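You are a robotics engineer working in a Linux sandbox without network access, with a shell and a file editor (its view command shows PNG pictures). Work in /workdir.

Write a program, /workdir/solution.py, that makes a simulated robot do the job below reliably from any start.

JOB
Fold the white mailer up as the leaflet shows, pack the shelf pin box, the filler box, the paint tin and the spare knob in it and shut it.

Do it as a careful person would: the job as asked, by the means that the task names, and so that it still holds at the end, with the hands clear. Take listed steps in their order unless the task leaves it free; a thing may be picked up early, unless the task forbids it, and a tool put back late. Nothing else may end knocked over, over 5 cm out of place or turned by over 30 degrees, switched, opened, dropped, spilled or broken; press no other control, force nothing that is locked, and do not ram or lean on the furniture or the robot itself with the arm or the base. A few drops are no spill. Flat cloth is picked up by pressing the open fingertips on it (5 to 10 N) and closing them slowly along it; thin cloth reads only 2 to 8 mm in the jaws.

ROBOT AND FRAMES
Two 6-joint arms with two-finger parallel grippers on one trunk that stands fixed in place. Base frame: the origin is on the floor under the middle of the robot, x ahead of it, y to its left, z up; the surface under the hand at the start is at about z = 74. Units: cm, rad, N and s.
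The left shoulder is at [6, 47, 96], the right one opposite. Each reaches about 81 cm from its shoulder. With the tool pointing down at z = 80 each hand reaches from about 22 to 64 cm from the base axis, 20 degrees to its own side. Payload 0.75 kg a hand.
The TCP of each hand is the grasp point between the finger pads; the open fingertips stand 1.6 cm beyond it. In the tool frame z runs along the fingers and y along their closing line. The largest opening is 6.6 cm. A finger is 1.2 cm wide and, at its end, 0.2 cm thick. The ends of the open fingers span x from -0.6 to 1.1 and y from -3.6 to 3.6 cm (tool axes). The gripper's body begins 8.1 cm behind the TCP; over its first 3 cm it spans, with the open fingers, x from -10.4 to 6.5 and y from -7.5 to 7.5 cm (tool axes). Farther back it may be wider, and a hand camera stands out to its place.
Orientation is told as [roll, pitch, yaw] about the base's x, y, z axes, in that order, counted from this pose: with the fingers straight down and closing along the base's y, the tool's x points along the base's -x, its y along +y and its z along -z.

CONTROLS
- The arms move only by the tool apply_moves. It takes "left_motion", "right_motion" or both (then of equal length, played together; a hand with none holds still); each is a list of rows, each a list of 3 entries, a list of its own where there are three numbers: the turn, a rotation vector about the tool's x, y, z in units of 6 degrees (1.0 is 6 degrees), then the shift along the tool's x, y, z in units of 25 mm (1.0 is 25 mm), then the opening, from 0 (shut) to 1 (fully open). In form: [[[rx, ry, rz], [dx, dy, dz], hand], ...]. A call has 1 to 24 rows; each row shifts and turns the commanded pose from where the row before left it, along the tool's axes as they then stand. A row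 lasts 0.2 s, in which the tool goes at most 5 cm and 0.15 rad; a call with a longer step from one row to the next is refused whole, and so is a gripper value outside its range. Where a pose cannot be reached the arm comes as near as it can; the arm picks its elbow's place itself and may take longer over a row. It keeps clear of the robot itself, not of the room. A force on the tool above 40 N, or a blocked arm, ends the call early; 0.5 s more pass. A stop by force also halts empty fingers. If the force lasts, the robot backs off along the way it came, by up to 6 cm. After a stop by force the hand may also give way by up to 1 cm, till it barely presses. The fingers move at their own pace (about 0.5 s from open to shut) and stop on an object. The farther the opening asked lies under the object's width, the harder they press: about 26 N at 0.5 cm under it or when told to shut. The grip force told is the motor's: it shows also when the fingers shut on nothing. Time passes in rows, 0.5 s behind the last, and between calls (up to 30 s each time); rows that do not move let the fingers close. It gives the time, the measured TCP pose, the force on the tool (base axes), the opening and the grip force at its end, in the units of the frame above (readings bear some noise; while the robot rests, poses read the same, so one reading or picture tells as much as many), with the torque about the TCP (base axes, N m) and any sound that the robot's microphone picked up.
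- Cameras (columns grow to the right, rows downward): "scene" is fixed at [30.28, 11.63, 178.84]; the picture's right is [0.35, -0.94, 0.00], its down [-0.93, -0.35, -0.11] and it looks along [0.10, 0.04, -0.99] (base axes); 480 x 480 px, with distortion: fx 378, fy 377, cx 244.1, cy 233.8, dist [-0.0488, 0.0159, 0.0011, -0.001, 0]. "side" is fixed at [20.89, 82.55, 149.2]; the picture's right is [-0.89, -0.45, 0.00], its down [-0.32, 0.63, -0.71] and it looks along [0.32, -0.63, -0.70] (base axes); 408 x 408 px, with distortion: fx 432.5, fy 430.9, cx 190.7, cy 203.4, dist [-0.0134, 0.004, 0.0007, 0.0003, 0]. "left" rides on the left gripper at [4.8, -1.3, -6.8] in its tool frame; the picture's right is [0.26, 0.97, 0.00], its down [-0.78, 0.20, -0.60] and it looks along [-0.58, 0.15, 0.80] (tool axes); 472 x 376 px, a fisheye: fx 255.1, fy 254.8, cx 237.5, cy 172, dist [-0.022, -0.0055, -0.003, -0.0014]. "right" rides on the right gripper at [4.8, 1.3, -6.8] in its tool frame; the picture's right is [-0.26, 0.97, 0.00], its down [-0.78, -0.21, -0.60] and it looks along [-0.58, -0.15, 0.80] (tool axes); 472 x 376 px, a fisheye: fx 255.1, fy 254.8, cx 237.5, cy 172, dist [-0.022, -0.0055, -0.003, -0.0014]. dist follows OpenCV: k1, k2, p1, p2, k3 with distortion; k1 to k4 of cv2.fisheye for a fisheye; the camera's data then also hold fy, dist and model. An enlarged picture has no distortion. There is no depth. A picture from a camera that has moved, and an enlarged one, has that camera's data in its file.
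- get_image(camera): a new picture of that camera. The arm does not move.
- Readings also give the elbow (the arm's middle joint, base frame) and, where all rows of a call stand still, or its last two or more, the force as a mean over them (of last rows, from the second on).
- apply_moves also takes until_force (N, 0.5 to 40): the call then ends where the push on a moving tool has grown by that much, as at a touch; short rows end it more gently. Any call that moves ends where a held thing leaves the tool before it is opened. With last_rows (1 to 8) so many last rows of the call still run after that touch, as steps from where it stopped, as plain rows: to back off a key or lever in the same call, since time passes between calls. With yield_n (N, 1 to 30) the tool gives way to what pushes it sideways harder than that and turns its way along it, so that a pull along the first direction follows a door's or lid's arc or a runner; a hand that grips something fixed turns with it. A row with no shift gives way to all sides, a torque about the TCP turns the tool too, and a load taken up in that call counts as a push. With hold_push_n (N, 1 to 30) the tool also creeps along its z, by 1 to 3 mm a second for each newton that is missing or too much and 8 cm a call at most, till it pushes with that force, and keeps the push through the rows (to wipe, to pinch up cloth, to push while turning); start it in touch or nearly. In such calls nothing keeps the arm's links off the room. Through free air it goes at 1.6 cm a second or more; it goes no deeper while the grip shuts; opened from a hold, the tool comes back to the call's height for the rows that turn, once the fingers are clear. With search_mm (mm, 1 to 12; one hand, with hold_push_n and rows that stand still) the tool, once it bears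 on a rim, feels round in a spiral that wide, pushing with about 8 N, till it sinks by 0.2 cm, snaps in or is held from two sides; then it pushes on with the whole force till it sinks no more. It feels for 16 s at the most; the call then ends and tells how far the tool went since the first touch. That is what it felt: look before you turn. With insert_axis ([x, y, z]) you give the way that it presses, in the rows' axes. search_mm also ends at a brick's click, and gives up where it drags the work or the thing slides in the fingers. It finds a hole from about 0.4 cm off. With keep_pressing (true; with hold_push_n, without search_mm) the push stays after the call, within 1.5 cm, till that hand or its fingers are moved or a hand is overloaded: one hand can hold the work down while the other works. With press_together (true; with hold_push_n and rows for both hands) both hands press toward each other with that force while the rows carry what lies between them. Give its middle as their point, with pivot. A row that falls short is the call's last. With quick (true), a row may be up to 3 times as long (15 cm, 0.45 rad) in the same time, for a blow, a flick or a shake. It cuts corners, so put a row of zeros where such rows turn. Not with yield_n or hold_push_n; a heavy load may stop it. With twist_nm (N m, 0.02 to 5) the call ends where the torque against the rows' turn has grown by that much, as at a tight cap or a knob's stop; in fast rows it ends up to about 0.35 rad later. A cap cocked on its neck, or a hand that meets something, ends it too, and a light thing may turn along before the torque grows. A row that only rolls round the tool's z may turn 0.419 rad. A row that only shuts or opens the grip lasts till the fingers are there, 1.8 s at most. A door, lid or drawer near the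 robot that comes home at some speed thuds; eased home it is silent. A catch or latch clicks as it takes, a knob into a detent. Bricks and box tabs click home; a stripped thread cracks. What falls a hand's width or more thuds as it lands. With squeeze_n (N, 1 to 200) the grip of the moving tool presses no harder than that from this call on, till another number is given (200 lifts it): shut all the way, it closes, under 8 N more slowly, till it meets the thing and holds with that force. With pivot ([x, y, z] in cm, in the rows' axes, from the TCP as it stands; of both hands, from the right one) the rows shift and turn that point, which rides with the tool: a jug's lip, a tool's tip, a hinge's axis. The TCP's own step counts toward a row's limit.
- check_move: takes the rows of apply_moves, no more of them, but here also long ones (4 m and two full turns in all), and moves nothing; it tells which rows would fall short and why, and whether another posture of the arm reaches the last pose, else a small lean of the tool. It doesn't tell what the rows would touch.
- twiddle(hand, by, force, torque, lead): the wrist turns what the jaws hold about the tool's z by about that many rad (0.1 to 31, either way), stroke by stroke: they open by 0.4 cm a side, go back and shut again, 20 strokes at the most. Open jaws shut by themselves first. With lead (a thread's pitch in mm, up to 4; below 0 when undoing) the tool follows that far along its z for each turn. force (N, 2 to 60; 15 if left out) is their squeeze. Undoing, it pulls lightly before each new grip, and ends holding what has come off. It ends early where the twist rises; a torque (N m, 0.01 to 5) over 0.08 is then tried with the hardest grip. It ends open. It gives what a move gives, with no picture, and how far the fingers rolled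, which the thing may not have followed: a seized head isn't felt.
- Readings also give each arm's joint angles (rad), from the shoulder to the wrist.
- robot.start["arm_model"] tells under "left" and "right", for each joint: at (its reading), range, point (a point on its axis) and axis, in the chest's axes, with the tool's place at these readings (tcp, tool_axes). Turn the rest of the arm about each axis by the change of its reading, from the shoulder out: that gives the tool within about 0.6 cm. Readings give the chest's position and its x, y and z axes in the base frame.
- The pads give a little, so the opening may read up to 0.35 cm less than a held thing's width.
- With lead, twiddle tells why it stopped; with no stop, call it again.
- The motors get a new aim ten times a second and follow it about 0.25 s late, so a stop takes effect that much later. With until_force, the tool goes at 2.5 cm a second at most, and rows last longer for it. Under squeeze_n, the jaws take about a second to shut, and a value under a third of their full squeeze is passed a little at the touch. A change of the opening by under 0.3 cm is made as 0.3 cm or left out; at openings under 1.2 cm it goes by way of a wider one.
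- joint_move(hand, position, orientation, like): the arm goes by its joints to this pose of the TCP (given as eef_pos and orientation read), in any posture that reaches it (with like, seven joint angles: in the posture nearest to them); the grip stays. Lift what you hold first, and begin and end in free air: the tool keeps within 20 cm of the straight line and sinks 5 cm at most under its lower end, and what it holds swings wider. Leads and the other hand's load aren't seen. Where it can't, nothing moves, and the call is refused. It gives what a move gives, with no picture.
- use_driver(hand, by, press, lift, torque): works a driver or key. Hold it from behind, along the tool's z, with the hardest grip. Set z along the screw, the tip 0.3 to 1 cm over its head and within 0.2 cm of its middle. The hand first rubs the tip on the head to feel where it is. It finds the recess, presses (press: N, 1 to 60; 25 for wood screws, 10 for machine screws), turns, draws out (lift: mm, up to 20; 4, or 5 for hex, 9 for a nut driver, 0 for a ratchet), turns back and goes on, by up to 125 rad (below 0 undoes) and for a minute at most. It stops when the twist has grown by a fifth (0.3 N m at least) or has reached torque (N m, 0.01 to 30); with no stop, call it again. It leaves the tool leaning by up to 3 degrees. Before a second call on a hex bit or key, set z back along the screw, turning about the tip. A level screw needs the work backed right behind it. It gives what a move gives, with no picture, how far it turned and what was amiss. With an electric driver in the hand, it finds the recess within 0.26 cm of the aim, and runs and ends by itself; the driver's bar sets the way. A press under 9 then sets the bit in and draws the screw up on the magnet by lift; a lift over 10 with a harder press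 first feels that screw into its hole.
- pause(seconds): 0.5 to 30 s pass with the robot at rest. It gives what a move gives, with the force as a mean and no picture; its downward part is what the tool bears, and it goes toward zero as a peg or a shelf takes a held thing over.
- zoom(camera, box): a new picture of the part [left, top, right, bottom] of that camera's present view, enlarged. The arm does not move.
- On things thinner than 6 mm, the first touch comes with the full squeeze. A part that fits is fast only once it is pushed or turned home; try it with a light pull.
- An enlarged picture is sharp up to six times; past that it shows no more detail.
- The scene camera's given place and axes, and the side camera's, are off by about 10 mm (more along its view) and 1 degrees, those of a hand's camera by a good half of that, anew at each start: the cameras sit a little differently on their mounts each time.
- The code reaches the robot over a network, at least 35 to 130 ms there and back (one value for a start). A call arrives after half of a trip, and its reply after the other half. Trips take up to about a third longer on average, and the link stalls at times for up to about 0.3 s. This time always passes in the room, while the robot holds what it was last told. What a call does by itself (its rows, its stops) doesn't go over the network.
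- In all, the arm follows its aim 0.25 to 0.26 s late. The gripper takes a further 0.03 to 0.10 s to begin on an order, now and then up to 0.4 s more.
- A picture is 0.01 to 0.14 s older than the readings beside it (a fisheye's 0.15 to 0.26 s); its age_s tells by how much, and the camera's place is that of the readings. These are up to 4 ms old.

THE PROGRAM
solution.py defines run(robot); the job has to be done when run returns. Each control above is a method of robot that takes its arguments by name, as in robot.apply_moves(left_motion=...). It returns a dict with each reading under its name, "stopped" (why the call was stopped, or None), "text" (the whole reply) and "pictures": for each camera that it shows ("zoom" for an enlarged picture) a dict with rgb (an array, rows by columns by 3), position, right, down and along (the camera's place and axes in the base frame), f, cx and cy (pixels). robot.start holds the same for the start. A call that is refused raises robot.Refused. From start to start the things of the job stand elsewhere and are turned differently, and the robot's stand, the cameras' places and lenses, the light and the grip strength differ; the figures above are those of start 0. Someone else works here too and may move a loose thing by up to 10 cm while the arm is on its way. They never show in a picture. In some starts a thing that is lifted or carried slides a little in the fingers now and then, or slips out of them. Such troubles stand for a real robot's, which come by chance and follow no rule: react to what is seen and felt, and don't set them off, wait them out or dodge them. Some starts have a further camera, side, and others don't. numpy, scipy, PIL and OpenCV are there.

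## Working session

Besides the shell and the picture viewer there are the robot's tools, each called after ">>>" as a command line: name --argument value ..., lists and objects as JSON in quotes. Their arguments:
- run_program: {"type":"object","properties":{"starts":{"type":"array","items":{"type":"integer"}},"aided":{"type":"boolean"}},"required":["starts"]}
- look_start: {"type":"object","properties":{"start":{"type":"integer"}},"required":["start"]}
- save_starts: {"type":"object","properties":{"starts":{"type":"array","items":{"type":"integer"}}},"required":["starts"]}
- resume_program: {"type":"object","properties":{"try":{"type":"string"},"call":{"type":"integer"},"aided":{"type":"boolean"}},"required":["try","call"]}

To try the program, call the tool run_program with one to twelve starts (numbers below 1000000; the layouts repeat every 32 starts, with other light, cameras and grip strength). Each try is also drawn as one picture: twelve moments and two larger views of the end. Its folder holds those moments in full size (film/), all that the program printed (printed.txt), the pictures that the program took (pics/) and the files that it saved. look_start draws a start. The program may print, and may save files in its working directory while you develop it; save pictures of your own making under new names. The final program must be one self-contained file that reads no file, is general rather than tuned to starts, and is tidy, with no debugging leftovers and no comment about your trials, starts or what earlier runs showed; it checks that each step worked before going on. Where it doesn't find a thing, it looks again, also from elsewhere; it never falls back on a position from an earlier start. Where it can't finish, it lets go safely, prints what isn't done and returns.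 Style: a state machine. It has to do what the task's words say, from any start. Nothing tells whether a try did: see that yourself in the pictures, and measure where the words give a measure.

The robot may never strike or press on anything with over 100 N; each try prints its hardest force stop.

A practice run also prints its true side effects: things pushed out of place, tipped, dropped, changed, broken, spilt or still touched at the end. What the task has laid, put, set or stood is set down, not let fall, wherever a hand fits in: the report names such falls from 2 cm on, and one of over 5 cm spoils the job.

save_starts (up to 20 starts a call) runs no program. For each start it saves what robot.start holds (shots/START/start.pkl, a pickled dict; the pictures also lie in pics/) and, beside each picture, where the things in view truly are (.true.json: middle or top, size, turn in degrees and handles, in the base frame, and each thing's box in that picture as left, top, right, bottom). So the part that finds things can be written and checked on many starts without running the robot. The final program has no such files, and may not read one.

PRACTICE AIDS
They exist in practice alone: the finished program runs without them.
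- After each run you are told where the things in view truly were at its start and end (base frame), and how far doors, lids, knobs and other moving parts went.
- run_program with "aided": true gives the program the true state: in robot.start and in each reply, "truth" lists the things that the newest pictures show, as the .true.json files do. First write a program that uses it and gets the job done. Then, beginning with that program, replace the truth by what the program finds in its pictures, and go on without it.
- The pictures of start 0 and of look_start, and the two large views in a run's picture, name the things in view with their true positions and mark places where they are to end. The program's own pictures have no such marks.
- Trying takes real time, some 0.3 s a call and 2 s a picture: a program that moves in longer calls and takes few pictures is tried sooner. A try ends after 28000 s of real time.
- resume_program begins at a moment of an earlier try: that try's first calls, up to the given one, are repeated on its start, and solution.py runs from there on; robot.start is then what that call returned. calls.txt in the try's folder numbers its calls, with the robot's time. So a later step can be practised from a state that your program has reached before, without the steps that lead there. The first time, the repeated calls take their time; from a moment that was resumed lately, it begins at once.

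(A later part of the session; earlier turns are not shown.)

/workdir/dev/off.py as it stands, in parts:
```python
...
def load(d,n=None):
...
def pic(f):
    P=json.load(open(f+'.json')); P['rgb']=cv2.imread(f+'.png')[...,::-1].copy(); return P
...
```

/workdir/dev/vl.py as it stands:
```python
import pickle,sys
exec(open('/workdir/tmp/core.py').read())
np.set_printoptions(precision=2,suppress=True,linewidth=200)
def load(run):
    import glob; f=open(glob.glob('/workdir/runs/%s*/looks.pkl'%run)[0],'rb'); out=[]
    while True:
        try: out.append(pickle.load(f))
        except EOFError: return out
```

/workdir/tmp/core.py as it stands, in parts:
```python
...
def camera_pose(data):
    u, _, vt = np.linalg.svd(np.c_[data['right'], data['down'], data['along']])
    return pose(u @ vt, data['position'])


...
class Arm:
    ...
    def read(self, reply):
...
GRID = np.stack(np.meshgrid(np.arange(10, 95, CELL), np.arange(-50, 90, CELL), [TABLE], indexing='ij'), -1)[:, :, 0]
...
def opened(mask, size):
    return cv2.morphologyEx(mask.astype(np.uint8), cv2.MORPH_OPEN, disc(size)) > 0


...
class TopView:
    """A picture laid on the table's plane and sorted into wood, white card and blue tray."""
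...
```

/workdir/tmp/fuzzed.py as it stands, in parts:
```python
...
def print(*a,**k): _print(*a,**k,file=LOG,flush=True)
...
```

```bash
cd /workdir && sed -n '/STATE pack_things/,/STATE fold_wings/p' runs/067_start42/log.txt | cut -c1-200; cat dev/it2.py
```

```text
STATE pack_things t=714 n=395 cpu=38 wall=932
  items399r  | paint e0.15 [-0.2  1.4 -0.1] | spare e0.11 [-0.6  1.2 -0.1] | filler e0.12 [-0.4  1.1 -0.1] | pin e0.14 [-0.1  1.1 -0.1]
STATE pack_things t=721 n=399 cpu=39 wall=939
  items402r  | paint e0.04 [-0.3  1.1 -0.1]
  taken@406 gap 3.37 Fz 4 TRUE [42.3, 12.6, 74.1] 68 
  put@413 gap 4.14 Fz 0 TRUE [42.3, 12.6, 74.1] 68 
STATE pack_things t=744 n=414 cpu=40 wall=963
  items420l  | paint e0.06 [-0.3  0.8  0.4]
  taken@424 gap 3.40 Fz 2 TRUE [42.2, 12.6, 74.1] 67 
  look430l  0.65/77 est [41.9 13.4] 68  TRUE [42.2, 12.6, 74.1] 67 
  put@435 gap 4.22 Fz 3 TRUE [42.2, 12.6, 74.1] 67 
STATE pack_things t=782 n=436 cpu=41 wall=1001
  items441r  | spare e0.10 [-0.5  0.7 -0.2]
  taken@446 gap 2.89 Fz 3 TRUE [42.2, 12.6, 74.1] 67 
  put@454 gap 3.70 Fz 1 TRUE [42.2, 12.6, 74.1] 67 
STATE pack_things t=811 n=455 cpu=43 wall=1028
  items459l  | spare e0.07 [-0.3  0.6  0.3]
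  taken@463 gap 2.89 Fz 2 TRUE [42.2, 12.6, 74.1] 67 
  TEXT 465 stopped in row 7 (left hand): the held thing left the tool; the commanded pose is now the measured one
Trouble while packing the things: stopped in row 7 (left hand): the held thing left the tool; the commanded pose is now the measured one
   at play < follow < cross < travel < pack < pack_things < step Trouble
  trouble@466 gap 0.00 Fz -1 TRUE [42.2, 12.6, 74.1] 67 
STATE pack_things t=830 n=466 cpu=44 wall=1047
  look473l  0.60/152 est [41.7 13.3] 68  TRUE [42.2, 12.6, 74.1] 67 
  items478r  | spare e0.14 [-0.3  0.5  1.4]
STATE pack_things t=852 n=478 cpu=45 wall=1063
  items482l  | spare e0.22 [-0.4  0.6  1.3]
  taken@487 gap 2.92 Fz 2 TRUE [42.3, 12.7, 74.1] 68 
  look492l  0.74/109 est [42.  13.4] 68  TRUE [42.3, 12.7, 74.1] 68 
  put@496 gap 3.74 Fz 3 TRUE [42.3, 12.7, 74.1] 68 
STATE pack_things t=885 n=497 cpu=47 wall=1096
drag by front to [42. 24. 70.]
 stroke front {} w1 m0.27
  look500l  0.60/86 est [41.7 13.6] 68  TRUE [42.3, 12.7, 74.1] 68 
  look507l  0.60/95 est [41.5 23.9] 71  TRUE [42.3, 23.0, 74.1] 70 
STATE pack_things t=901 n=507 cpu=48 wall=1115
  items511r  | filler e0.08 [-0.4  0.8 -0.2]
  taken@516 gap 2.33 Fz 2 TRUE [42.3, 23.0, 74.1] 70 
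  put@522 gap 3.11 Fz 3 TRUE [42.3, 23.0, 74.1] 70 
STATE pack_things t=924 n=523 cpu=49 wall=1137
  items527l  | filler e0.07 [-0.3  1.   0.3]
  taken@532 gap 2.41 Fz 4 TRUE [42.3, 23.0, 74.1] 70 
  look537l  0.62/89 est [41.7 23.5] 70  TRUE [42.3, 23.0, 74.1] 70 
  put@542 gap 3.03 Fz 13 TRUE [42.4, 22.6, 74.1] 69 
STATE pack_things t=954 n=543 cpu=50 wall=1169
  items548r  | pin e0.08 [-0.6  0.9 -0.2]
  taken@552 gap 3.51 Fz 2 TRUE [42.4, 22.6, 74.1] 68 
  put@560 gap 4.33 Fz 0 TRUE [42.4, 22.6, 74.1] 68 
STATE pack_things t=987 n=561 cpu=51 wall=1203
  items565l  | pin e0.06 [-0.4  1.2  0.2]
  taken@570 gap 3.63 Fz 3 TRUE [42.4, 22.6, 74.1] 68 
  TEXT 573 stopped in row 1 (left hand): the held thing left the tool; the commanded pose is now the measured one
Trouble while packing the things: stopped in row 1 (left hand): the held thing left the tool; the commanded pose is now the measured one
   at play < follow < cross < travel < pack < pack_things < step Trouble
  trouble@574 gap 1.66 Fz 0 TRUE [42.4, 22.6, 74.1] 68 
STATE pack_things t=1007 n=574 cpu=51 wall=1220
  look581l  0.64/130 est [41.6 23.3] 69  TRUE [42.4, 22.6, 74.1] 68 
  items586r  | pin e0.13 [-0.5  0.9  0.3]
STATE pack_things t=1024 n=586 cpu=52 wall=1234
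  items589r  | pin e0.10 [-0.5  1.   0.2]
  taken@593 gap 3.51 Fz 2 TRUE [42.4, 22.6, 74.1] 68 
  put@599 gap 4.29 Fz 0 TRUE [42.4, 22.6, 74.1] 68 
STATE pack_things t=1044 n=600 cpu=53 wall=1254
  items604l  | pin e0.10 [-0.3  1.   0.2]
  taken@608 gap 3.63 Fz 2 TRUE [42.4, 22.6, 74.1] 68 
  look613l  0.68/102 est [41.7 23.2] 69  TRUE [42.4, 22.6, 74.1] 68 
  put@618 gap 4.40 Fz 9 TRUE [42.4, 22.6, 74.1] 68 
STATE pack_things t=1074 n=619 cpu=53 wall=1288
STATE fold_wings t=1074 n=619 cpu=53 wall=1288
exec(open('/workdir/dev/off.py').read())
import sys
for a in sys.argv[1:]:
    run,s=a.split('_'); f=open('/workdir/runs/%s_start%s/states.pkl'%(run,s),'rb'); last=None; print(a)
    while True:
        try: k,v=pickle.load(f)
        except EOFError: break
        if k=='room': continue
        T=v['truth']; m=T['white mailer']; F=inv(on_table([*m['centre'][:2],m['yaw']*DEG]))
        P=np.array([apply(F,[T[n]['centre']])[0][:2] for n in('paint tin','spare knob','filler box','shelf pin box')]); P[abs(P).max(1)>9]=99
        if last is None or abs(P-last).max()>.5:
            last=P; print('  ',k,v['j']['state'],' '.join('-' if p[0]==99 else str(p.round(1)) for p in P),'m',m['centre'],m['yaw'],m['tilt'])
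```

```bash
cd /workdir && sed -n '/STATE pack_things/,/STATE fold_wings/p' runs/067_start43/log.txt | cut -c1-200; sed -n '/STATE pack_things/,/STATE fold_wings/p' runs/067_start63/log.txt | cut -c1-200 | head -120
```

```text
STATE pack_things t=738 n=433 cpu=40 wall=973
  items437r  | paint e0.18 [ 0.1 -0.3 -0.1] | spare e0.10 [-0.2 -0.2 -0.1] | filler e0.14 [-0.2 -0.3 -0.1] | pin e0.14 [-0.2 -0.4 -0.1]
STATE pack_things t=745 n=437 cpu=41 wall=978
  items440r  | paint e0.04 [-0.6 -0.4 -0.1]
  taken@444 gap 3.36 Fz 4 TRUE [41.7, 9.9, 74.1] -88 
  put@451 gap 4.14 Fz 2 TRUE [41.7, 9.9, 74.1] -88 
STATE pack_things t=767 n=452 cpu=42 wall=1001
  items457l  | paint e0.10 [ 0.3 -0.1  0.2]
  taken@461 gap 3.39 Fz 3 TRUE [41.7, 9.9, 74.1] -88 
  look468l  0.66/72 est [41.5  9.6] -88  TRUE [41.7, 9.9, 74.1] -88 
  put@473 gap 4.14 Fz 2 TRUE [41.7, 9.9, 74.1] -88 
STATE pack_things t=803 n=474 cpu=43 wall=1034
  items479r  | spare e0.07 [-0.3 -0.4 -0.1]
  taken@483 gap 2.88 Fz 2 TRUE [41.7, 9.9, 74.1] -88 
  put@493 gap 3.69 Fz 3 TRUE [41.7, 9.9, 74.1] -88 
STATE pack_things t=834 n=494 cpu=45 wall=1064
  items499l  | spare e0.04 [ 0.1 -0.1  0.3]
  taken@503 gap 2.88 Fz 4 TRUE [41.9, 9.9, 74.1] -88 
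  look508l  0.70/88 est [41.7  9.7] -88  TRUE [41.9, 9.9, 74.1] -88 
  put@513 gap 3.69 Fz 0 TRUE [41.9, 9.9, 74.1] -88 
STATE pack_things t=867 n=514 cpu=46 wall=1099
  items519r  | filler e0.06 [ 0.  -0.5 -0.1]
  taken@524 gap 2.31 Fz 2 TRUE [41.9, 9.9, 74.1] -88 
  put@530 gap 3.12 Fz 3 TRUE [41.9, 9.9, 74.1] -88 
STATE pack_things t=896 n=531 cpu=47 wall=1128
  items536l  | filler e0.06 [ 0.3 -0.1 -0.2]
  taken@541 gap 2.37 Fz 4 TRUE [41.9, 9.9, 74.1] -88 
  look546l  0.58/94 est [41.9  9.6] -89  TRUE [41.9, 9.9, 74.1] -88 
  put@551 gap 3.18 Fz 4 TRUE [41.9, 9.9, 74.1] -88 
STATE pack_things t=928 n=552 cpu=48 wall=1159
  items557r  | pin e0.07 [-0.3 -0.5 -0.1]
  taken@561 gap 3.51 Fz 3 TRUE [41.9, 9.9, 74.1] -88 
  put@567 gap 4.32 Fz 2 TRUE [41.9, 9.9, 74.1] -88 
STATE pack_things t=952 n=568 cpu=49 wall=1182
  items573l  | pin e0.08 [ 0.2 -0.2 -0.2]
  taken@578 gap 3.66 Fz 4 TRUE [41.9, 9.9, 74.1] -88 
  look583l  0.75/148 est [42.1  9.7] -88  TRUE [41.9, 9.9, 74.1] -88 
  put@589 gap 4.32 Fz 0 TRUE [41.9, 9.9, 74.1] -88 
STATE pack_things t=984 n=590 cpu=50 wall=1222
STATE fold_wings t=984 n=590 cpu=50 wall=1222
STATE pack_things t=763 n=421 cpu=41 wall=994
  items425r  | paint e0.17 [ 0.3 -0.1 -0.1] | spare e0.10 [ 0.1  0.  -0.1] | filler e0.12 [ 0.1 -0.  -0.1] | pin e0.13 [ 0.  -0.1 -0.1]
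STATE pack_things t=772 n=425 cpu=42 wall=1001
  items428r  | paint e0.05 [-0.4  0.3 -0.1]
  taken@432 gap 3.36 Fz 2 TRUE [39.9, 17.9, 74.1] -89 
  put@438 gap 4.17 Fz 3 TRUE [39.9, 17.9, 74.1] -89 
STATE pack_things t=794 n=439 cpu=43 wall=1022
  items444l  | paint tin NONE
STATE pack_things t=803 n=444 cpu=44 wall=1030
  items449r  | paint tin NONE
  items452r  | paint tin NONE
  items455r  | paint tin NONE
  items458r  | paint tin NONE
  items461r  | paint tin NONE
  items464r  | paint tin NONE
  items467r  | paint tin NONE
  items470r  | paint e0.37 [30.4  2.2  0.2]
STATE pack_things t=839 n=470 cpu=48 wall=1062
  items473r  | paint tin NONE
STATE pack_things t=846 n=473 cpu=49 wall=1070
  items476r  | paint tin NONE
  items479r  | paint e0.18 [22.7 12.1  0.3]
STATE pack_things t=855 n=479 cpu=50 wall=1078
  items482r  | paint tin NONE
STATE pack_things t=863 n=482 cpu=51 wall=1085
  items485r  | paint tin NONE
  items488r  | paint tin NONE
  items491r  | paint tin NONE
  items495l  | paint tin NONE
  items499l  | paint tin NONE
  items503r  | paint tin NONE
  items506r  | paint tin NONE
  items509r  | paint tin NONE
  items513l  | paint tin NONE
  items517l  | paint tin NONE
  items520l  | paint tin NONE
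  items524l  | paint e0.33 [10.5 18.   0.3]
STATE pack_things t=930 n=524 cpu=57 wall=1143
  items527l  | paint tin NONE
STATE pack_things t=937 n=527 cpu=58 wall=1149
  items532r  | paint tin NONE
  items535r  | paint tin NONE
  items538r  | paint tin NONE
  items542l  | paint tin NONE
  items545l  | paint tin NONE
  items549r  | paint e0.29 [ 0.3 -0.1  0.3]
STATE pack_things t=973 n=549 cpu=61 wall=1179
  items554l  | paint tin NONE
STATE pack_things t=983 n=554 cpu=62 wall=1188
  items559r  | paint tin NONE
  items562r  | paint tin NONE
  items565r  | paint tin NONE
  items568r  | paint tin NONE
  items571r  | paint e0.28 [0.4 0.1 0.3]
STATE pack_things t=1006 n=571 cpu=63 wall=1208
  items576l  | paint tin NONE
  taken@581 gap 3.39 Fz 2 TRUE [39.9, 17.9, 74.1] -89 
  look587l  0.69/79 est [39.4 17.9] -89  TRUE [39.9, 17.9, 74.1] -89 
  put@591 gap 4.20 Fz -1 TRUE [39.9, 17.9, 74.1] -89 
STATE pack_things t=1042 n=592 cpu=64 wall=1244
  items597r  | spare e0.08 [-0.   0.2 -0.1]
  taken@602 gap 2.88 Fz 3 TRUE [39.9, 17.9, 74.1] -89 
  put@610 gap 3.70 Fz -0 TRUE [39.9, 17.9, 74.1] -89 
STATE pack_things t=1075 n=611 cpu=66 wall=1278
  items616l  | spare e0.05 [-0.3  0.3  0.3]
  taken@620 gap 2.88 Fz 4 TRUE [39.9, 17.9, 74.1] -89 
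  TEXT 622 stopped in row 17 (left hand): the held thing left the tool; the commanded pose is now the measured one
  SOUND 622 heard: thud
Trouble while packing the things: stopped in row 17 (left hand): the held thing left the tool; the commanded pose is now the measured one
   at play < follow < cross < travel < pack < pack_things < step Trouble
  trouble@623 gap 0.00 Fz 1 TRUE [39.9, 17.9, 74.1] -89 
STATE pack_things t=1100 n=623 cpu=67 wall=1301
  look630l  0.71/188 est [39.5 17.8] -90  TRUE [39.9, 17.9, 74.1] -89 
  items633l  | spare e0.08 [-0.1  0.3  0.3]
STATE pack_things t=1114 n=633 cpu=68 wall=1312
  items636l  | spare e0.05 [-0.1  0.1  0.3]
  taken@641 gap 2.88 Fz 1 TRUE [39.9, 17.9, 74.1] -89 
  look646l  0.71/61 est [39.4 17.9] -89  TRUE [39.9, 17.9, 74.1] -89 
  put@650 gap 3.67 Fz 4 TRUE [39.5, 18.1, 74.2] -88 
STATE pack_things t=1141 n=651 cpu=70 wall=1340
  items655l  | filler e0.05 [-0.4  0.1 -0.1]
  taken@659 gap 2.41 Fz 2 TRUE [39.3, 18.2, 74.1] -88 
  look664l  0.68/91 est [39.1 18.2] -88  TRUE [39.3, 18.2, 74.1] -88 
  put@669 gap 3.19 Fz 2 TRUE [39.3, 18.2, 74.1] -88 
STATE pack_things t=1166 n=670 cpu=71 wall=1368
  items677r  | pin e0.04 [-0.  -0.1 -0.1]
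  taken@682 gap 3.53 Fz 4 TRUE [39.3, 18.2, 74.1] -88 
  put@689 gap 4.31 Fz 2 TRUE [39.3, 18.2, 74.1] -88 
STATE pack_things t=1198 n=690 cpu=71 wall=1397
  items695l  | pin e0.14 [-0.2  0.2  0.1]
  taken@700 gap 3.67 Fz 2 TRUE [39.3, 18.2, 74.1] -88 
  look705l  0.74/158 est [39.1 18.2] -89  TRUE [39.3, 18.2, 74.1] -88 
  put@710 gap 4.48 Fz -0 TRUE [39.3, 18.2, 74.1] -88 
STATE pack_things t=1230 n=711 cpu=72 wall=1429
STATE fold_wings t=1230 n=711 cpu=72 wall=1429
```

```bash
cd /workdir && ls runs/067_start63/m*.png; cat dev/pk.py; cat dev/i8.py
```

```text
runs/067_start63/m.png
runs/067_start63/m1.png
runs/067_start63/m2.png
runs/067_start63/m3.png
runs/067_start63/m4.png
runs/067_start63/m5.png
# usage: pk.py RUN_startS[:n1,n2,...] ... [size]: pictures taken at these calls side by side -> tmp/pk.png
import sys,glob,cv2,numpy as np,re
ims=[]; size=int(sys.argv[-1]) if sys.argv[-1].isdigit() else 400
for a in sys.argv[1:]:
    if a.isdigit(): continue
    r,ns=a.split(':'); d='/workdir/runs/'+r.replace('_','_start')
    calls=[l.split() for l in open(d+'/calls.txt') if re.match(r' *\d+ ',l)]
    fs=[f for f in sorted(glob.glob(d+'/pics/*.png'),key=lambda f:int(f.split('/')[-1].split('_')[0])) if '/000_' not in f]
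    num=[int(c[0]) for c in calls if c[3] in('zoom','get_image')][-len(fs):]
    for n in map(int,ns.split(',')):
        i=int(np.argmin([abs(k-n) for k in num])); im=cv2.imread(fs[i]); im=cv2.resize(im,(size,size*im.shape[0]//im.shape[1]),interpolation=cv2.INTER_AREA); im=np.vstack([im,np.zeros((size-im.shape[0],size,3),np.uint8)])
        cv2.putText(im,'%s %d'%(r,num[i]),(3,14),0,.5,(0,0,255),1); ims.append(im)
w=min(len(ims),1200//size); ims+=[ims[0]*0]*(-len(ims)%w)
cv2.imwrite('/workdir/tmp/pk.png',np.vstack([np.hstack(ims[i:i+w]) for i in range(0,len(ims),w)]))
__name__='x'; exec(open('/workdir/dev/i7.py').read())
for run in sys.argv[1:]:
  for r in recs(run):
    P=r['picture']; view=r['view']; tint=tints(*view,r['bare']); out='%s %3d'%(run,r['n']); bad=False
    for it in make_items():
        t=r['truth'].get(it.name)
        vis=t and (sample(view[2],project(P,view[1],apply(on_table([*t['centre'][:2],t['yaw']*DEG]),it.outline()*1.3)))>.99).mean() or 0
        near=t and np.linalg.norm(np.array(t['centre'][:2])-r['near'][:2])<12
        if it.find(*view,tint,r['near']):
            d=it.frame[:2,3]-(t['centre'][:2] if t else 0); out+=' | %.1f e%.2f %+5.1f %+5.1f%s'%(vis,it.error,*d,'S' if it.size!=it.sizes[0] else ' ')
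            bad|=np.linalg.norm(d)>2.6 or it.size!=it.sizes[0] or (vis==1 and near and it.error>.25)
        else: out+=' | %.1f %18s'%(vis,''); bad|=bool(vis==1 and near)
    if bad: print(out)
```

View /workdir/runs/067_start63/m1.png

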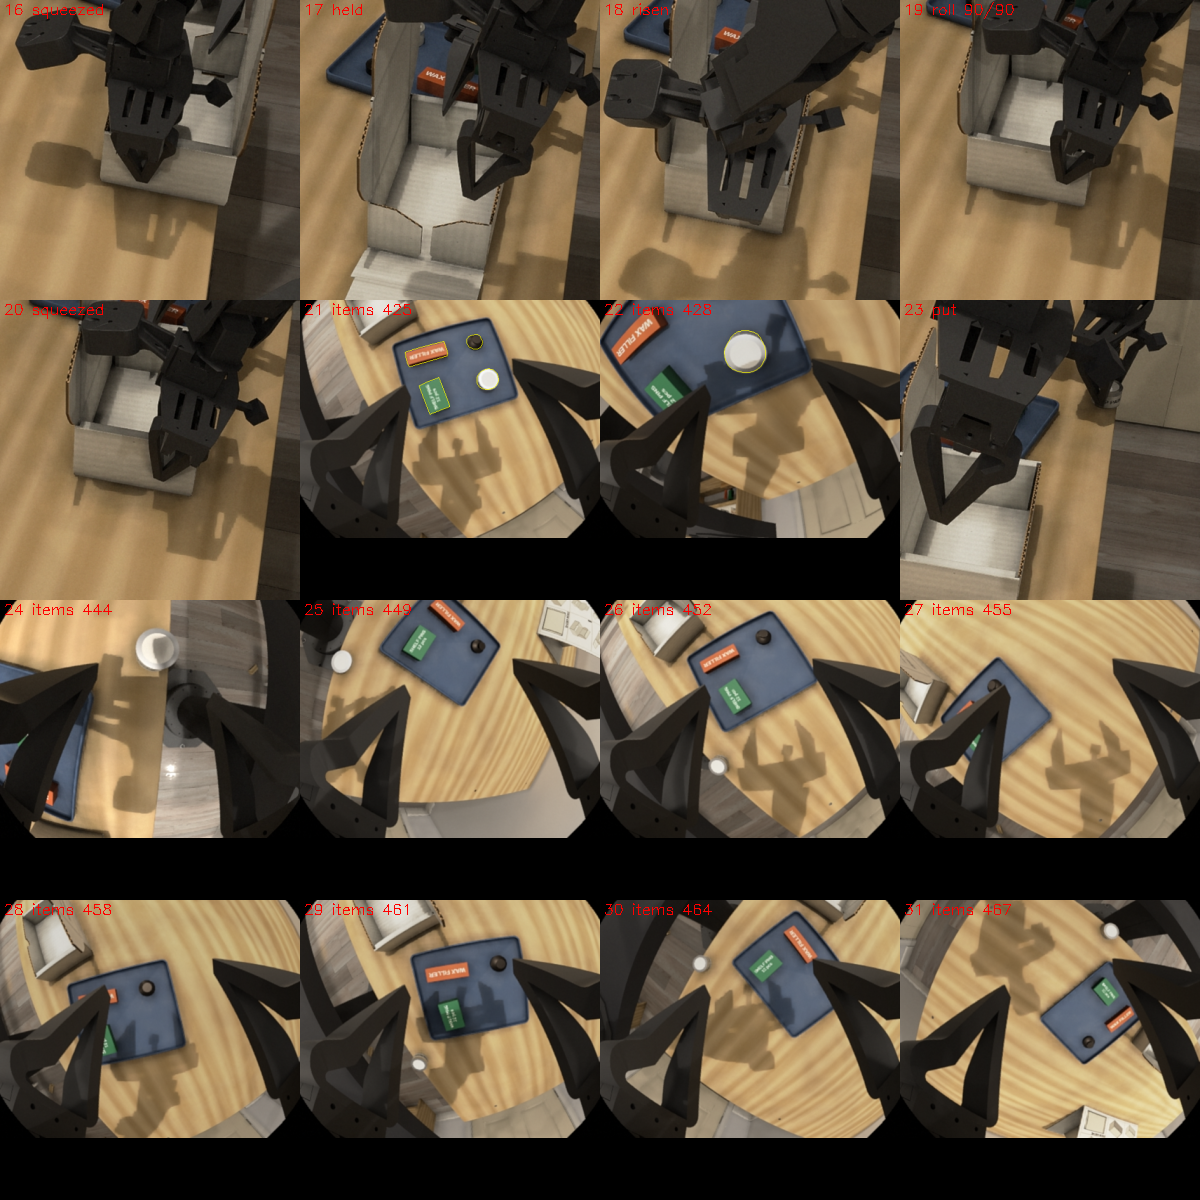

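```bash
cd /workdir && cat src/45_room.py; cat > tmp/a.py <<'E'
exec(open('/workdir/dev/off.py').read())
j=load('067_start63/',444)
print(j.truth['paint tin']); print([k for k in j.truth]); 
for k in j.truth:
    if 'mailer' not in k: print(k,j.truth[k])
E
OMP_NUM_THREADS=1 python tmp/a.py
```

```text
# ---------------------------------------------------------------- the table from above

CELL = .5
GRID = np.stack(np.meshgrid(np.arange(10, 95, CELL), np.arange(-50, 90, CELL), [TABLE], indexing='ij'), -1)[:, :, 0]
TRAY = np.array([(-8.5, -10, 1), (8.5, -10, 1), (8.5, 10, 1), (-8.5, 10, 1)])
STAND_FRONT = 17.5    # nothing on the table may come nearer to the robot's stand


def cells(points):
    return (points[..., :2] - GRID[0, 0, :2]) / CELL


def opened(mask, size):
    return cv2.morphologyEx(mask.astype(np.uint8), cv2.MORPH_OPEN, disc(size)) > 0


def grown(mask, size):
    return cv2.dilate(mask.astype(np.uint8), disc(size)) > 0


def depth_in(mask):
    return cv2.distanceTransform(mask.astype(np.uint8), cv2.DIST_L2, 3) * CELL


def under_tray(spot):
    return (abs(apply(inv(on_table(spot)), GRID)) < 1.05 * TRAY.max(0)).all(-1)


class TopView:
    """A picture laid on the table's plane and sorted into wood, white card and blue tray."""

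    def __init__(self, picture, camera):
        self.eye = camera[:3, 3]
        self.pixels = pixels = project(picture, camera, GRID)
        self.seen = ((pixels > 0) & (pixels < np.array(picture['rgb'].shape[1::-1]) - 1)).all(-1)
        self.rgb = sample(cv2.GaussianBlur(picture['rgb'].astype(np.float32), (0, 0), .7), pixels) + 4
        warmth, bright = np.log(self.rgb[..., 0] / self.rgb[..., 2]), self.rgb.mean(-1)
        middle = self.seen & (abs(GRID[..., 0] - 50) < 15) & (abs(GRID[..., 1] - 15) < 50)
        lit = middle & (bright > .6 * np.percentile(bright[middle], 80))
        pale, warm = np.percentile(warmth[lit], [5, 75])
        level = np.median(bright[lit & (warmth > (pale + warm) / 2)])
        self.wood = self.seen & (warmth > .5 * pale + .5 * warm) & (bright > .3 * level)
        self.blue = self.seen & (warmth < pale - .25)
        self.white = self.seen & ~self.wood & ~self.blue & (bright > .68 * level)

    def cover(self, polygons):
        """The cells that polygons in the base frame hide in this view."""
        mask = np.zeros(GRID.shape[:2], np.uint8)
        for points in polygons:
            points = self.eye + (points - self.eye) * (self.eye[2] - TABLE) / np.maximum(self.eye[2] - points[:, 2:], 3)
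            cv2.fillPoly(mask, [(cells(points)[:, ::-1] * 8).round().astype(np.int32)], 1, shift=3)
        return mask > 0

    def only(self, colour):
        """Evidence for a thing of this colour: 1 where it shows, -1 where another does."""
        return (2. * colour - self.wood - self.white - self.blue).astype(np.float32)

    def find(self, evidence, polygons, near, radius, yaws):
        """The spot within the radius where a thing's silhouette fits best, and how well it fits (up to 1)."""
        allowed = np.linalg.norm(GRID[..., :2] - near[:2], axis=-1) < radius
        i, j = cells(np.asarray(near, float)).round().astype(int)
        fits = []
        for yaw in yaws:
            inside = self.cover([apply(on_table([*GRID[i, j, :2], yaw]), polygon) for polygon in polygons])
            border = grown(inside, 11) & ~inside
            kernel = (inside / inside.sum() - border / border.sum()).astype(np.float32) / 2
            score = cv2.filter2D(evidence, -1, kernel, anchor=(int(j), int(i)), borderType=cv2.BORDER_CONSTANT) * allowed
            at = np.unravel_index(score.argmax(), score.shape)
            fits.append((score[at], *GRID[at][:2], yaw))
        return np.array(max(fits)[1:]), max(fits)[0]


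class Room:
    """Where the table begins and what else stands on it."""

    def __init__(self, view, spot, angles):
        mailer = grown(view.cover([apply(on_table(spot), face) for face in faces(angles)]), 9)
        known = view.seen & ~mailer & (abs(GRID[..., 1] - 20) < 45)
        wooden = (view.wood & known).sum(1) > .35 * known.sum(1)
        self.front = GRID[np.convolve(wooden, np.ones(8), 'valid').argmax(), 0, 0]
        tray, score = view.find(view.only(view.blue), [TRAY], (42, -14), 30, np.arange(0, 180, 5) * DEG)
        if score < .25:
            raise Trouble('the tray is not in sight')
        tall = opened(view.white & ~mailer & ~grown(under_tray(tray), 5) & (GRID[..., 0] > self.front + 3), 3)
        self.taken = opened(cv2.morphologyEx(tall.astype(np.uint8), cv2.MORPH_CLOSE, disc(9)), 9)
        rim = np.unique((GRID[self.taken & grown(~self.taken, 3)] / 3).round(), axis=0) * [3, 3, 0]
        self.tall = np.vstack([rim + (TABLE + z) * EZ for z in range(0, 30, 4)])
        self.place_tray(tray)

    def place_tray(self, spot):
        self.tray, low = spot, under_tray(spot)
        self.free, self.free_above = (depth_in(~taken) - depth_in(taken) for taken in (low | self.taken, self.taken))
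        self.points = np.vstack([self.tall, GRID[::4, ::4][low[::4, ::4]] + 2.6 * EZ])

    def margin(self, angles, frames):
        """How well the mailer, so folded, stands on the table and clear of other things in each of the frames."""
        points = card(angles)
        stands = apply(frames, np.vstack([np.insert(PANELS['floor'].outline, 2, 0, 1), points.mean(0) * 1.5]))
        margins = [stands[..., 0].min(-1) - self.front - .5]
        for part, free in ((points[points[:, 2] < 2.2], self.free), (points, self.free_above)):
            rim = cv2.convexHull(part[:, :2].astype(np.float32))[:, 0].astype(float)
            outline = np.vstack([rim, along_lines([np.vstack([rim, rim[:1]])], 5)[0][:, :2]])
            outline = apply(frames, part[np.linalg.norm(outline[:, None] - part[:, :2], axis=-1).argmin(1)])
            at = np.clip(cells(outline).round().astype(int), 0, np.array(free.shape) - 1)
            margins += [free[at[..., 0], at[..., 1]].min(-1) - 1.5, outline[..., 0].min(-1) - STAND_FRONT]
        return np.min(margins, 0)
spot [ 39.98  18.21 -89.62] front 21.0 tray [45.5 -4.5] leaflet [72.  6.] 54.0 {'wL': 2}
{'name': 'paint tin', 'centre': [28.9, -14.2, 75.1], 'size': [3.5, 3.5, 2.2], 'yaw': 166.0, 'tilt': 0, 'foot_top_z': [74.0, 76.2]}
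['white mailer', 'shelf pin box', 'white mailer inside', 'filler box', 'paint tin', 'spare knob', 'shallow blue tray', 'white mailer right outer wall', 'white mailer right wall top', 'white mailer right back ear', 'white mailer right front ear', 'white mailer back wall', 'white mailer right inner wall', 'white mailer front wall', 'white mailer right lid wing', 'white mailer lid', 'white mailer left outer wall', 'white mailer left back ear', 'white mailer left front ear', 'white mailer left wall top', 'white mailer left inner wall', 'white mailer left lid wing', 'white mailer tuck flap']
shelf pin box {'name': 'shelf pin box', 'centre': [40.2, -7.2, 75.4], 'size': [5.2, 3.6, 2.0], 'yaw': 80.0, 'tilt': 0, 'foot_top_z': [74.4, 76.4]}
filler box {'name': 'filler box', 'centre': [42.8, 0.1, 75.3], 'size': [7.2, 2.4, 1.8], 'yaw': 163.0, 'tilt': 0, 'foot_top_z': [74.4, 76.2]}
paint tin {'name': 'paint tin', 'centre': [28.9, -14.2, 75.1], 'size': [3.5, 3.5, 2.2], 'yaw': 166.0, 'tilt': 0, 'foot_top_z': [74.0, 76.2]}
spare knob {'name': 'spare knob', 'centre': [51.7, -2.3, 75.5], 'size': [3.0, 3.0, 2.2], 'yaw': 76.0, 'tilt': 0, 'foot_top_z': [74.4, 76.6]}
shallow blue tray {'name': 'shallow blue tray', 'centre': [45.7, -4.7, 74.7], 'size': [17.0, 20.0, 1.4], 'yaw': 76.0, 'tilt': 0, 'foot_top_z': [74.0, 75.4]}
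```

```bash
cd /workdir && cat src/30_vision.py; ls runs/067_start63/pics | grep scene | head
```

```text
# ---------------------------------------------------------------- pictures

def lens(picture, points):
    """The pixels of points given in the camera's axes."""
    x, y, z = np.moveaxis(points, -1, 0)
    model, k = picture.get('model'), picture.get('dist')
    if model == 'fisheye':
        r = np.hypot(x, y) + 1e-9
        t = np.minimum(np.arctan2(r, z), 1.45)
        scale = t * np.polyval([k[3], k[2], k[1], k[0], 1], t * t) / r
        u, v = x * scale, y * scale
    else:
        u, v = x / np.maximum(z, 1e-3), y / np.maximum(z, 1e-3)
        if k is not None:
            r2 = np.minimum(u * u + v * v, 2)
            scale = np.polyval([k[4], k[1], k[0], 1], r2)
            u, v = (u * scale + 2 * k[2] * u * v + k[3] * (r2 + 2 * u * u),
                    v * scale + k[2] * (r2 + 2 * v * v) + 2 * k[3] * u * v)
    return np.stack([picture['cx'] + picture['f'] * u, picture['cy'] + picture.get('fy', picture['f']) * v], -1)


def camera_pose(data):
    u, _, vt = np.linalg.svd(np.c_[data['right'], data['down'], data['along']])
    return pose(u @ vt, data['position'])


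def project(picture, camera, points):
    return lens(picture, (points - camera[:3, 3]) @ camera[:3, :3])


def sample(image, pixels):
    flat = pixels.reshape(-1, 2).astype(np.float32)
    padded = np.vstack([flat, np.zeros((512 - len(flat) % 512, 2), np.float32)]).reshape(-1, 512, 2)
    values = cv2.remap(image, padded, None, cv2.INTER_LINEAR, borderMode=cv2.BORDER_REPLICATE)
    return values.reshape(-1, *image.shape[2:])[:len(flat)].reshape(*pixels.shape[:-1], *image.shape[2:])


def disc(size):
    return cv2.getStructuringElement(cv2.MORPH_ELLIPSE, (size, size))


def clear_of_robot(rgb):
    """1 where the picture shows neither the black robot nor its own border."""
    bright = rgb.max(2)
    dark = (bright < .3 * np.percentile(bright, 90)).astype(np.uint8)
    clear = 1 - cv2.dilate(cv2.morphologyEx(dark, cv2.MORPH_OPEN, disc(11)), disc(9))
    clear[:3] = clear[-3:] = clear[:, :3] = clear[:, -3:] = 0
    return clear.astype(np.float32)


def across(pixels, along, outward):
    """Unit normals of lines in the picture, pointing to the outward side."""
    n = unit((along - pixels)[:, ::-1] * [1, -1])
    return n * np.where(((outward - pixels) * n).sum(1) < 0, -1, 1)[:, None]


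def strongest(change, strength, s, reach):
    """For profiles along lines, the best peak of the change near the middle: its offset and its strength."""
    peak = (change[:, 1:-1] >= change[:, :-2]) & (change[:, 1:-1] > change[:, 2:])
    score = np.where(peak, np.minimum(strength[:, 1:-1], .35) * np.exp(-.5 * (s[1:-1] / reach) ** 2), 0)
    i, row = score.argmax(1) + 1, np.arange(len(change))
    a, b, c = change[row, i - 1], change[row, i], change[row, i + 1]
    return s[i] + .25 * np.clip((a - c) / (a - 2 * b + c - 1e-6), -1, 1), np.where(score.max(1) > 0, strength[row, i], 0)


def profiles(image, pixels, normals, reach):
    """Offsets along the normals, and the picture's values a pixel before and a pixel beyond each."""
    s = np.arange(-reach - 1.5, reach + 1.6, .5)
    values = sample(image, pixels[:, None] + s[:, None] * normals[:, None])
    return s[2:-2], values[:, :-4], values[:, 4:]


def robust_step(J, misfit, weight, scale, z):
    """A step of robust least squares for values z with a unit prior; gives the new z and its covariance."""
    step = np.zeros(len(z))
    for _ in range(3):
        w = weight / (1 + ((misfit - J @ step) / scale) ** 2) ** 2 / scale ** 2
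        H = (J.T * w) @ J + np.eye(len(z))
        step = np.linalg.solve(H, (J.T * w) @ misfit - z)
    return z + step, np.linalg.inv(H)


def find_mount(picture, side, gap):
    """A hand camera's pose in its hand's frame, from the outline of the open fingers."""
    s = 1 if side == 'left' else -1
    nominal = camera_pose(dict(position=np.array([4.8, -1.3 * s, -6.8]) - TIP, right=[.26 * s, .97, 0],
                               down=[-.78, .205 * s, -.6], along=[-.58, .15 * s, .8]))
    lines = [((-.34, 0, 0), (.34, 0, 0), (0, -1, 0)), ((-.557, .019, -.2), (-2.593, .576, -6), (-1, -1, 0)),
             ((.571, .382, -.4), (1.243, 1.714, -3.6), (1, 0, .3))]
    points, along, outward = (np.vstack(part) for part in zip(*[
        (np.linspace(a, b, 12) * [1, y, 1] + [0, y * gap / 2, 0], np.tile(np.subtract(b, a) * [1, y, 1], (12, 1)),
         np.tile(np.multiply(n, [1, y, 1]), (12, 1))) for y in (1, -1) for a, b, n in lines]))
    image = picture['rgb'].max(2).astype(np.float32)
    spread = np.r_[[.6] * 3, [.6 * DEG] * 3]

    def see(z, where=points):
        return project(picture, nudged(nominal, z * spread), where)

    z = np.zeros(6)
    normals = -across(see(z), see(z, points + .01 * along), see(z, points + .01 * outward))
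    grid = np.stack(np.meshgrid(*[np.arange(-1.8, 1.81, .2)] * 3), -1).reshape(-1, 3)
    pixels = project(picture, nominal, points - grid[:, None])
    level = np.log(cv2.GaussianBlur(image, (0, 0), 1.5) + 15)
    contrast = np.minimum(sample(level, pixels - 4 * normals) - sample(level, pixels + 4 * normals), .8)
    z[:3] = grid[contrast.sum(1).argmax()] / spread[:3]
    for reach in (8, 8, 5, 5, 3, 3):
        pixels = see(z)
        offsets, before, beyond = profiles(image, pixels, normals, reach)
        offset, strength = strongest(before - beyond, (before - beyond) / (before + 12), offsets, reach)
        J = np.stack([((see(z + e) - pixels) * normals).sum(1) / .01 for e in .01 * np.eye(6)], 1)
        z, _ = robust_step(J, offset, strength > .2, max(.6, reach / 2 - 1), z)
    return nudged(nominal, z * spread)


SIGHT = unit([0, -.25, 1])    # the way in which a hand camera sees best past its fingers


def clear_of_fingers(picture, mount):
    """1 where a hand camera sees past its open fingers."""
    clear = np.zeros(picture['rgb'].shape[:2], np.float32)
    cv2.circle(clear, (int(picture['cx']), int(picture['cy'])), int(picture['f']), 1, -1)
    clear[:5] = clear[-5:] = clear[:, :5] = clear[:, -5:] = 0
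    for finger in np.split(finger_corners(OPEN), 2):
        finger = np.vstack([finger, finger[2:] - 1.5 * EZ, finger[2] * [1, .55, 1]])
        cv2.fillConvexPoly(clear, cv2.convexHull(project(picture, mount, finger).astype(np.int32)), 0)
    return cv2.erode(clear, disc(15))


# ---------------------------------------------------------------- the mailer in a picture

def edge_points(lines):
    parts = [along_lines(lines(panel), EDGE_STEP) for panel in PANELS.values()]
    return (np.vstack([p[0] for p in parts]), np.vstack([p[1] for p in parts]),
            np.repeat(np.arange(len(parts)), [len(p[0]) for p in parts]))


def crease_line(panel):
    corners = panel.outline - panel.crease[:2]
    reach = (corners @ panel.axis[:2])[corners @ panel.out[:2] < .3]
    return [panel.crease[:2] + np.outer([reach.min(), reach.max()], panel.axis[:2])] if panel.parent else []


EDGE_STEP = .35
CUT, CUT_NORMAL, CUT_OWNER = edge_points(lambda panel: panel.cuts)
CREASE, _, CREASE_OWNER = edge_points(crease_line)
CREASE_PARENT = np.array([INDEX[PANELS[NAMES[i]].parent] for i in CREASE_OWNER])


def ray_hits(moves, eye, points):
    """Where along the rays from the eye (0) through the points (1) each panel is met; inf where it is not."""
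    hits = np.full((len(NAMES), len(points)), np.inf)
    for i, panel in enumerate(PANELS.values()):
        R, p = moves[i, :3, :3], moves[i, :3, 3]
        start, ray = (eye - p) @ R, (points - eye) @ R
        for z in (0, 2 * HALF):
            t = (z - start[2]) / (ray[:, 2] + 1e-12)
            met = within(panel.outline, start[:2] + t[:, None] * ray[:, :2]) & (t > 0)
            hits[i] = np.where(met, np.minimum(hits[i], t), hits[i])
    return hits


def edges_in_sight(moves, eye):
    """The mailer's edges as an eye sees them.

    Gives points, their lines' directions, the way across from the card's face, the panels that carry them,
    whether the dark core of a cut lies beside them, and how surely they show.
    """
    points, up = moved(moves, CUT, CUT_OWNER), moves[CUT_OWNER, :3, 2]
    out = np.einsum('nij,nj->ni', moves[CUT_OWNER, :3, :3], CUT_NORMAL)
    facing, core = dot(unit(eye - points), up), dot(unit(eye - points), out) > .2
    near, steep, core = up * HALF * np.sign(facing), abs(facing[:, 0]) > .12, core[:, 0]
    parts = [(points + near, np.cross(up, out), np.where(core[:, None], -near, out), CUT_OWNER, CUT_OWNER, core, steep | core, ~steep),
             (points - near, np.cross(up, out), near, CUT_OWNER, CUT_OWNER, core, core, core)]
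    points, first, second = moved(moves, CREASE, CREASE_OWNER), moves[CREASE_PARENT, :3, 2], moves[CREASE_OWNER, :3, 2]
    along, sight, inward = unit(np.cross(first, second)), unit(eye - points), unit(first + second)
    out = unit(np.cross(along, sight))
    out *= -np.sign(dot(out, inward))
    rim, valley = dot(sight, first) * dot(sight, second) < 0, dot(sight, first) > 0
    points += HALF * np.where(rim, out, np.where(valley, inward / np.maximum(dot(inward, first), .5), -inward))
    bent, never = dot(first, second)[:, 0] < .85, np.zeros(len(points), bool)
    parts.append((points, along, out, CREASE_PARENT, CREASE_OWNER, never, bent, never))
    points, along, out, owner, joined, core, shown, backed = map(np.concatenate, zip(*parts))
    inside = np.r_[np.zeros(2 * len(CUT), bool), ~rim[:, 0]]
    points, along, out, owner, joined, core, backed, inside = (a[shown] for a in (points, along, out, owner, joined, core, backed, inside))
    hits = ray_hits(moves, eye, points)
    hits[owner, np.arange(len(points))] = hits[joined, np.arange(len(points))] = np.inf
    over = np.isfinite(hits.min(0)) | inside
    sure = np.where(over, np.where(core, .7, .25), np.where(backed, .25, 1))
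    return [a[hits.min(0) > .995] for a in (points, along, out, owner, core, sure)]


class Sight:
    """How the mailer's cuts and creases appear in a picture.

    Its values z, each with a unit prior, are the mailer's slide and turn on the table,
    the camera's shift and its turn about a pivot, and the creases' angles.
    """

    def __init__(self, picture, clear, camera, pivot, angles, spread):
        self.picture, self.clear, self.camera, self.pivot, self.angles, self.spread = picture, clear, camera, pivot, angles, spread

    def state(self, z):
        """The move that corrects the camera's pose in the mailer's frame, and the angles."""
        x = z * self.spread
        move = pose(spin(2, x[2]), [x[0], x[1], 0]) @ pose(p=x[3:6]) @ about(self.pivot, x[6:9])
        return move, {name: self.angles[name] + d / DEG for name, d in zip(NAMES[1:], x[9:])}

    def view(self, z, flow=True):
        """The edge points in the picture: pixels, normals, weights, dark cores, and how the pixels move with z."""
        move, angles = self.state(z)
        camera, moves = move @ self.camera, placed(angles)
        edges = edges_in_sight(moves, camera[:3, 3])
        pixels = project(self.picture, camera, edges[0])
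        seen = (sample(self.clear, pixels) > .99) & (unit(edges[0] - camera[:3, 3]) @ camera[:3, 2] > .15)
        pixels, points, along, out, owner, core, sure = (a[seen] for a in (pixels, *edges))
        slope = np.stack([project(self.picture, camera, points + .01 * e) - pixels for e in np.eye(3)], -1) / .01
        along, out = np.einsum('nij,knj->kni', slope, np.array([along, out]))
        weight = np.clip(np.linalg.norm(along, axis=1) * EDGE_STEP / 4, 0, 1) * sure
        J, self.owner = None, owner
        if flow:
            pivot = apply(move, [self.pivot])[0]
            flow = [0 * points - EX, 0 * points - EY, np.cross(points, EZ)]
            flow += [0 * points - move[:3, i] for i in range(3)] + [np.cross(points - pivot, move[:3, i]) for i in range(3)]
            flow += [np.cross(moves[i, :3, :3] @ panel.axis, points - apply(moves[i], [panel.crease])) * CARRIED[i, owner, None]
                     for i, panel in enumerate(PANELS.values()) if i]
            J = np.einsum('nij,knj->nik', slope, np.array(flow)) * self.spread
        return pixels, across(pixels, pixels + along, pixels + out), weight, core, J

    def promise(self):
        """How much doubt a picture from here would leave in each value."""
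        _, normals, weight, _, J = self.view(0 * self.spread)
        J = np.einsum('ni,nik->nk', normals, J)
        return np.sqrt(np.diag(np.linalg.inv((J.T * weight ** 2 / 4) @ J + np.eye(len(self.spread))))) * self.spread


class EdgeFit(Sight):
    """Fits the mailer's cuts and creases to a picture."""

    def __init__(self, picture, *prior):
        super().__init__(picture, clear_of_robot(picture['rgb']), *prior)
        rgb = cv2.GaussianBlur(picture['rgb'].astype(np.float32), (0, 0), .6) + 6
        soft = np.log(cv2.GaussianBlur(rgb, (0, 0), 1))
        warmth, pixels = soft[..., 0] - soft[..., 2], project(picture, self.camera, card(self.angles))
        pale = np.percentile(np.r_[sample(warmth, pixels)[sample(self.clear, pixels) > .99], warmth.mean()], 30)
        pale = np.clip(1.6 - 4 * abs(warmth - pale), .4, 1).astype(np.float32)
        self.image = np.dstack([rgb[..., ::2], pale, self.clear])
        coarse = cv2.GaussianBlur(self.image, (0, 0), 2.2)
        self.coarse = np.dstack([np.log(coarse[..., 1]), 1.5 * np.log(coarse[..., 0] / coarse[..., 1]), coarse[..., 2], self.clear])

    def steps(self, pixels, normals, core, reach):
        """How far along each normal the pale card ends, and how clearly (0 to 1)."""
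        offsets, before, beyond = profiles(self.image, pixels, normals, reach)
        fall = (before - beyond)[..., :2]
        change = np.where(core[:, None], fall[..., 1], np.linalg.norm(fall, axis=-1) / 1.2)
        pale = np.maximum(before[..., 2], np.c_[before[:, :2, 2], before[:, :-2, 2]])
        strength = change / np.maximum(before[..., 1], beyond[..., 1]) * pale * (before[..., 3] * beyond[..., 3] > .99)
        offset, strength = strongest(change, strength, offsets, reach)
        return offset, np.clip((strength - .05) / .12, 0, 1)

    def guesses(self, z0):
        """The best of many random values around z0, judged by the contrast across the edges."""
        pixels, normals, weight, _, J = self.view(z0)
        if len(pixels) < 20:
            return []
        every = slice(None, None, len(pixels) // 250 + 1)
        pixels, normals, weight, J = pixels[every], normals[every], weight[every] * every.step, J[every]
        rng = np.random.default_rng(0)
        Z = rng.normal(size=(3000, len(z0))) * 1.2 - z0
        for k in range(4):
            at = pixels + np.moveaxis(J @ Z.T, -1, 0)
            inner, outer = sample(self.coarse, at - 4 * normals), sample(self.coarse, at + 4 * normals)
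            contrast = np.clip(np.linalg.norm((inner - outer)[..., :2], axis=-1), 0, .5) * inner[..., 2] * inner[..., 3] * outer[..., 3]
            best = Z[np.argsort(.15 * ((Z + z0) ** 2).sum(1) - contrast @ weight)[:25]]
            Z = np.vstack([best, np.repeat(best, 40, 0) + rng.normal(size=(1000, len(z0))) * .4 / (k + 1)])
        return [z0 + best[i] for i in (0, 10, 24)]

    def refine(self, z, reaches=(12, 8, 5, 5, 3, 3, 2, 2)):
        for reach in reaches:
            pixels, normals, weight, core, J = self.view(z)
            if len(pixels) < 20:
                return None
            offset, clarity = self.steps(pixels, normals, core, reach)
            z, covariance = robust_step(np.einsum('ni,nik->nk', normals, J), offset, weight * clarity / 4, max(.7, reach / 2.5), z)
        good = weight * clarity * np.exp(-offset ** 2)
        return dict(z=z, covariance=covariance * np.outer(self.spread, self.spread), pixels=pixels, good=good, weight=weight, owner=self.owner,
                    share=good.sum() / weight.sum(), score=good.sum() - .3 * weight.sum() - .5 * z @ z)

    def rough_score(self, z):
        pixels, normals, weight, core, _ = self.view(z, False)
        if len(pixels) < 20:
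            return -np.inf
        offset, clarity = self.steps(pixels, normals, core, 4)
        return weight @ (clarity * np.exp(-offset ** 2 / 9) - .3) - .5 * z @ z

    def solve(self):
        """The best fit; each crease that is in much doubt is then tried at all its likely angles."""
        start = np.zeros(len(self.spread))
        fits = [fit for fit in map(self.refine, [start] + self.guesses(start)) if fit]
        best = max(fits, key=lambda fit: fit['score'], default=None)
        for i in np.flatnonzero(self.spread[9:] > 5 * DEG) + 9 if best else ():
            trials = np.tile(best['z'], (int(min(6 * self.spread[i] / (3 * DEG), 45)), 1))
            trials[:, i] = np.linspace(-3, 3, len(trials))
            z = max(trials, key=self.rough_score)
            if abs(z[i] - best['z'][i]) * self.spread[i] > 3 * DEG:
                best = max([best, self.refine(z, (5, 5, 3, 2, 2)) or best], key=lambda fit: fit['score'])
        return best
000_scene.json
000_scene.png
010_scene.json
010_scene.png
```

```bash
cd /workdir && ls shots | wc -l && cat > tmp/a.py <<'E'
exec(open('/workdir/dev/off.py').read())
import glob
ims=[]
for d in sorted(glob.glob('/workdir/runs/06[67]_start*')):
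    fs=sorted(glob.glob(d+'/pics/*_scene.png'))
    P=pic(fs[1][:-4]); v=TopView(P,camera_pose(P))
    w=opened(v.wood|v.white|v.blue,5)
    w=opened(v.wood,3)
    ys=[];xs=[]
    for j in range(0,GRID.shape[1],4):
        c=np.convolve(w[:,j],np.ones(6),'valid')
        if c.max()==6 and v.seen[max(c.argmax()-4,0),j] and -35<GRID[0,j,1]<65: ys.append(GRID[0,j,1]); xs.append(GRID[c.argmax(),0,0])
    ys,xs=np.array(ys),np.array(xs)
    best=max(((abs(xs-a-b*(ys-20))<.8).sum(),a,b) for a in np.arange(15,35,.25) for b in np.arange(-.2,.2,.005))
    print(d[-11:],len(xs),best[0],'front@20 %.1f slope %.3f'%best[1:])
    im=np.clip(v.rgb,0,255).astype(np.uint8)[::-1,::-1,::-1].copy(); cv2.putText(im,d[-2:],(3,14),0,.5,(0,0,255),1); ims.append(im)
cv2.imwrite('/workdir/tmp/pk.png',np.vstack([np.hstack(ims[i:i+4]) for i in range(0,24,4)]))
E
OMP_NUM_THREADS=1 python tmp/a.py
```

```text
32
066_start32 47 25 front@20 26.8 slope 0.000
066_start33 50 38 front@20 19.8 slope 0.000
066_start34 46 20 front@20 20.5 slope 0.015
066_start35 50 27 front@20 24.2 slope 0.020
066_start36 50 36 front@20 27.8 slope 0.015
066_start37 50 24 front@20 23.0 slope -0.015
066_start38 50 32 front@20 28.2 slope 0.000
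066_start39 50 26 front@20 23.0 slope 0.025
066_start40 40 24 front@20 34.2 slope 0.000
066_start41 49 28 front@20 34.2 slope -0.010
066_start52 46 30 front@20 25.2 slope 0.000
066_start59 50 25 front@20 22.8 slope 0.000
067_start36 50 36 front@20 27.8 slope 0.015
067_start42 50 33 front@20 31.2 slope 0.000
067_start43 47 33 front@20 22.2 slope 0.000
067_start44 50 18 front@20 22.0 slope 0.050
067_start45 50 29 front@20 22.8 slope 0.035
067_start46 50 29 front@20 28.8 slope 0.000
067_start47 47 34 front@20 18.8 slope 0.000
067_start48 50 25 front@20 27.0 slope -0.010
067_start49 50 17 front@20 20.5 slope 0.025
067_start50 50 36 front@20 28.0 slope -0.010
067_start53 49 37 front@20 25.5 slope -0.010
067_start63 50 21 front@20 29.8 slope 0.000
```

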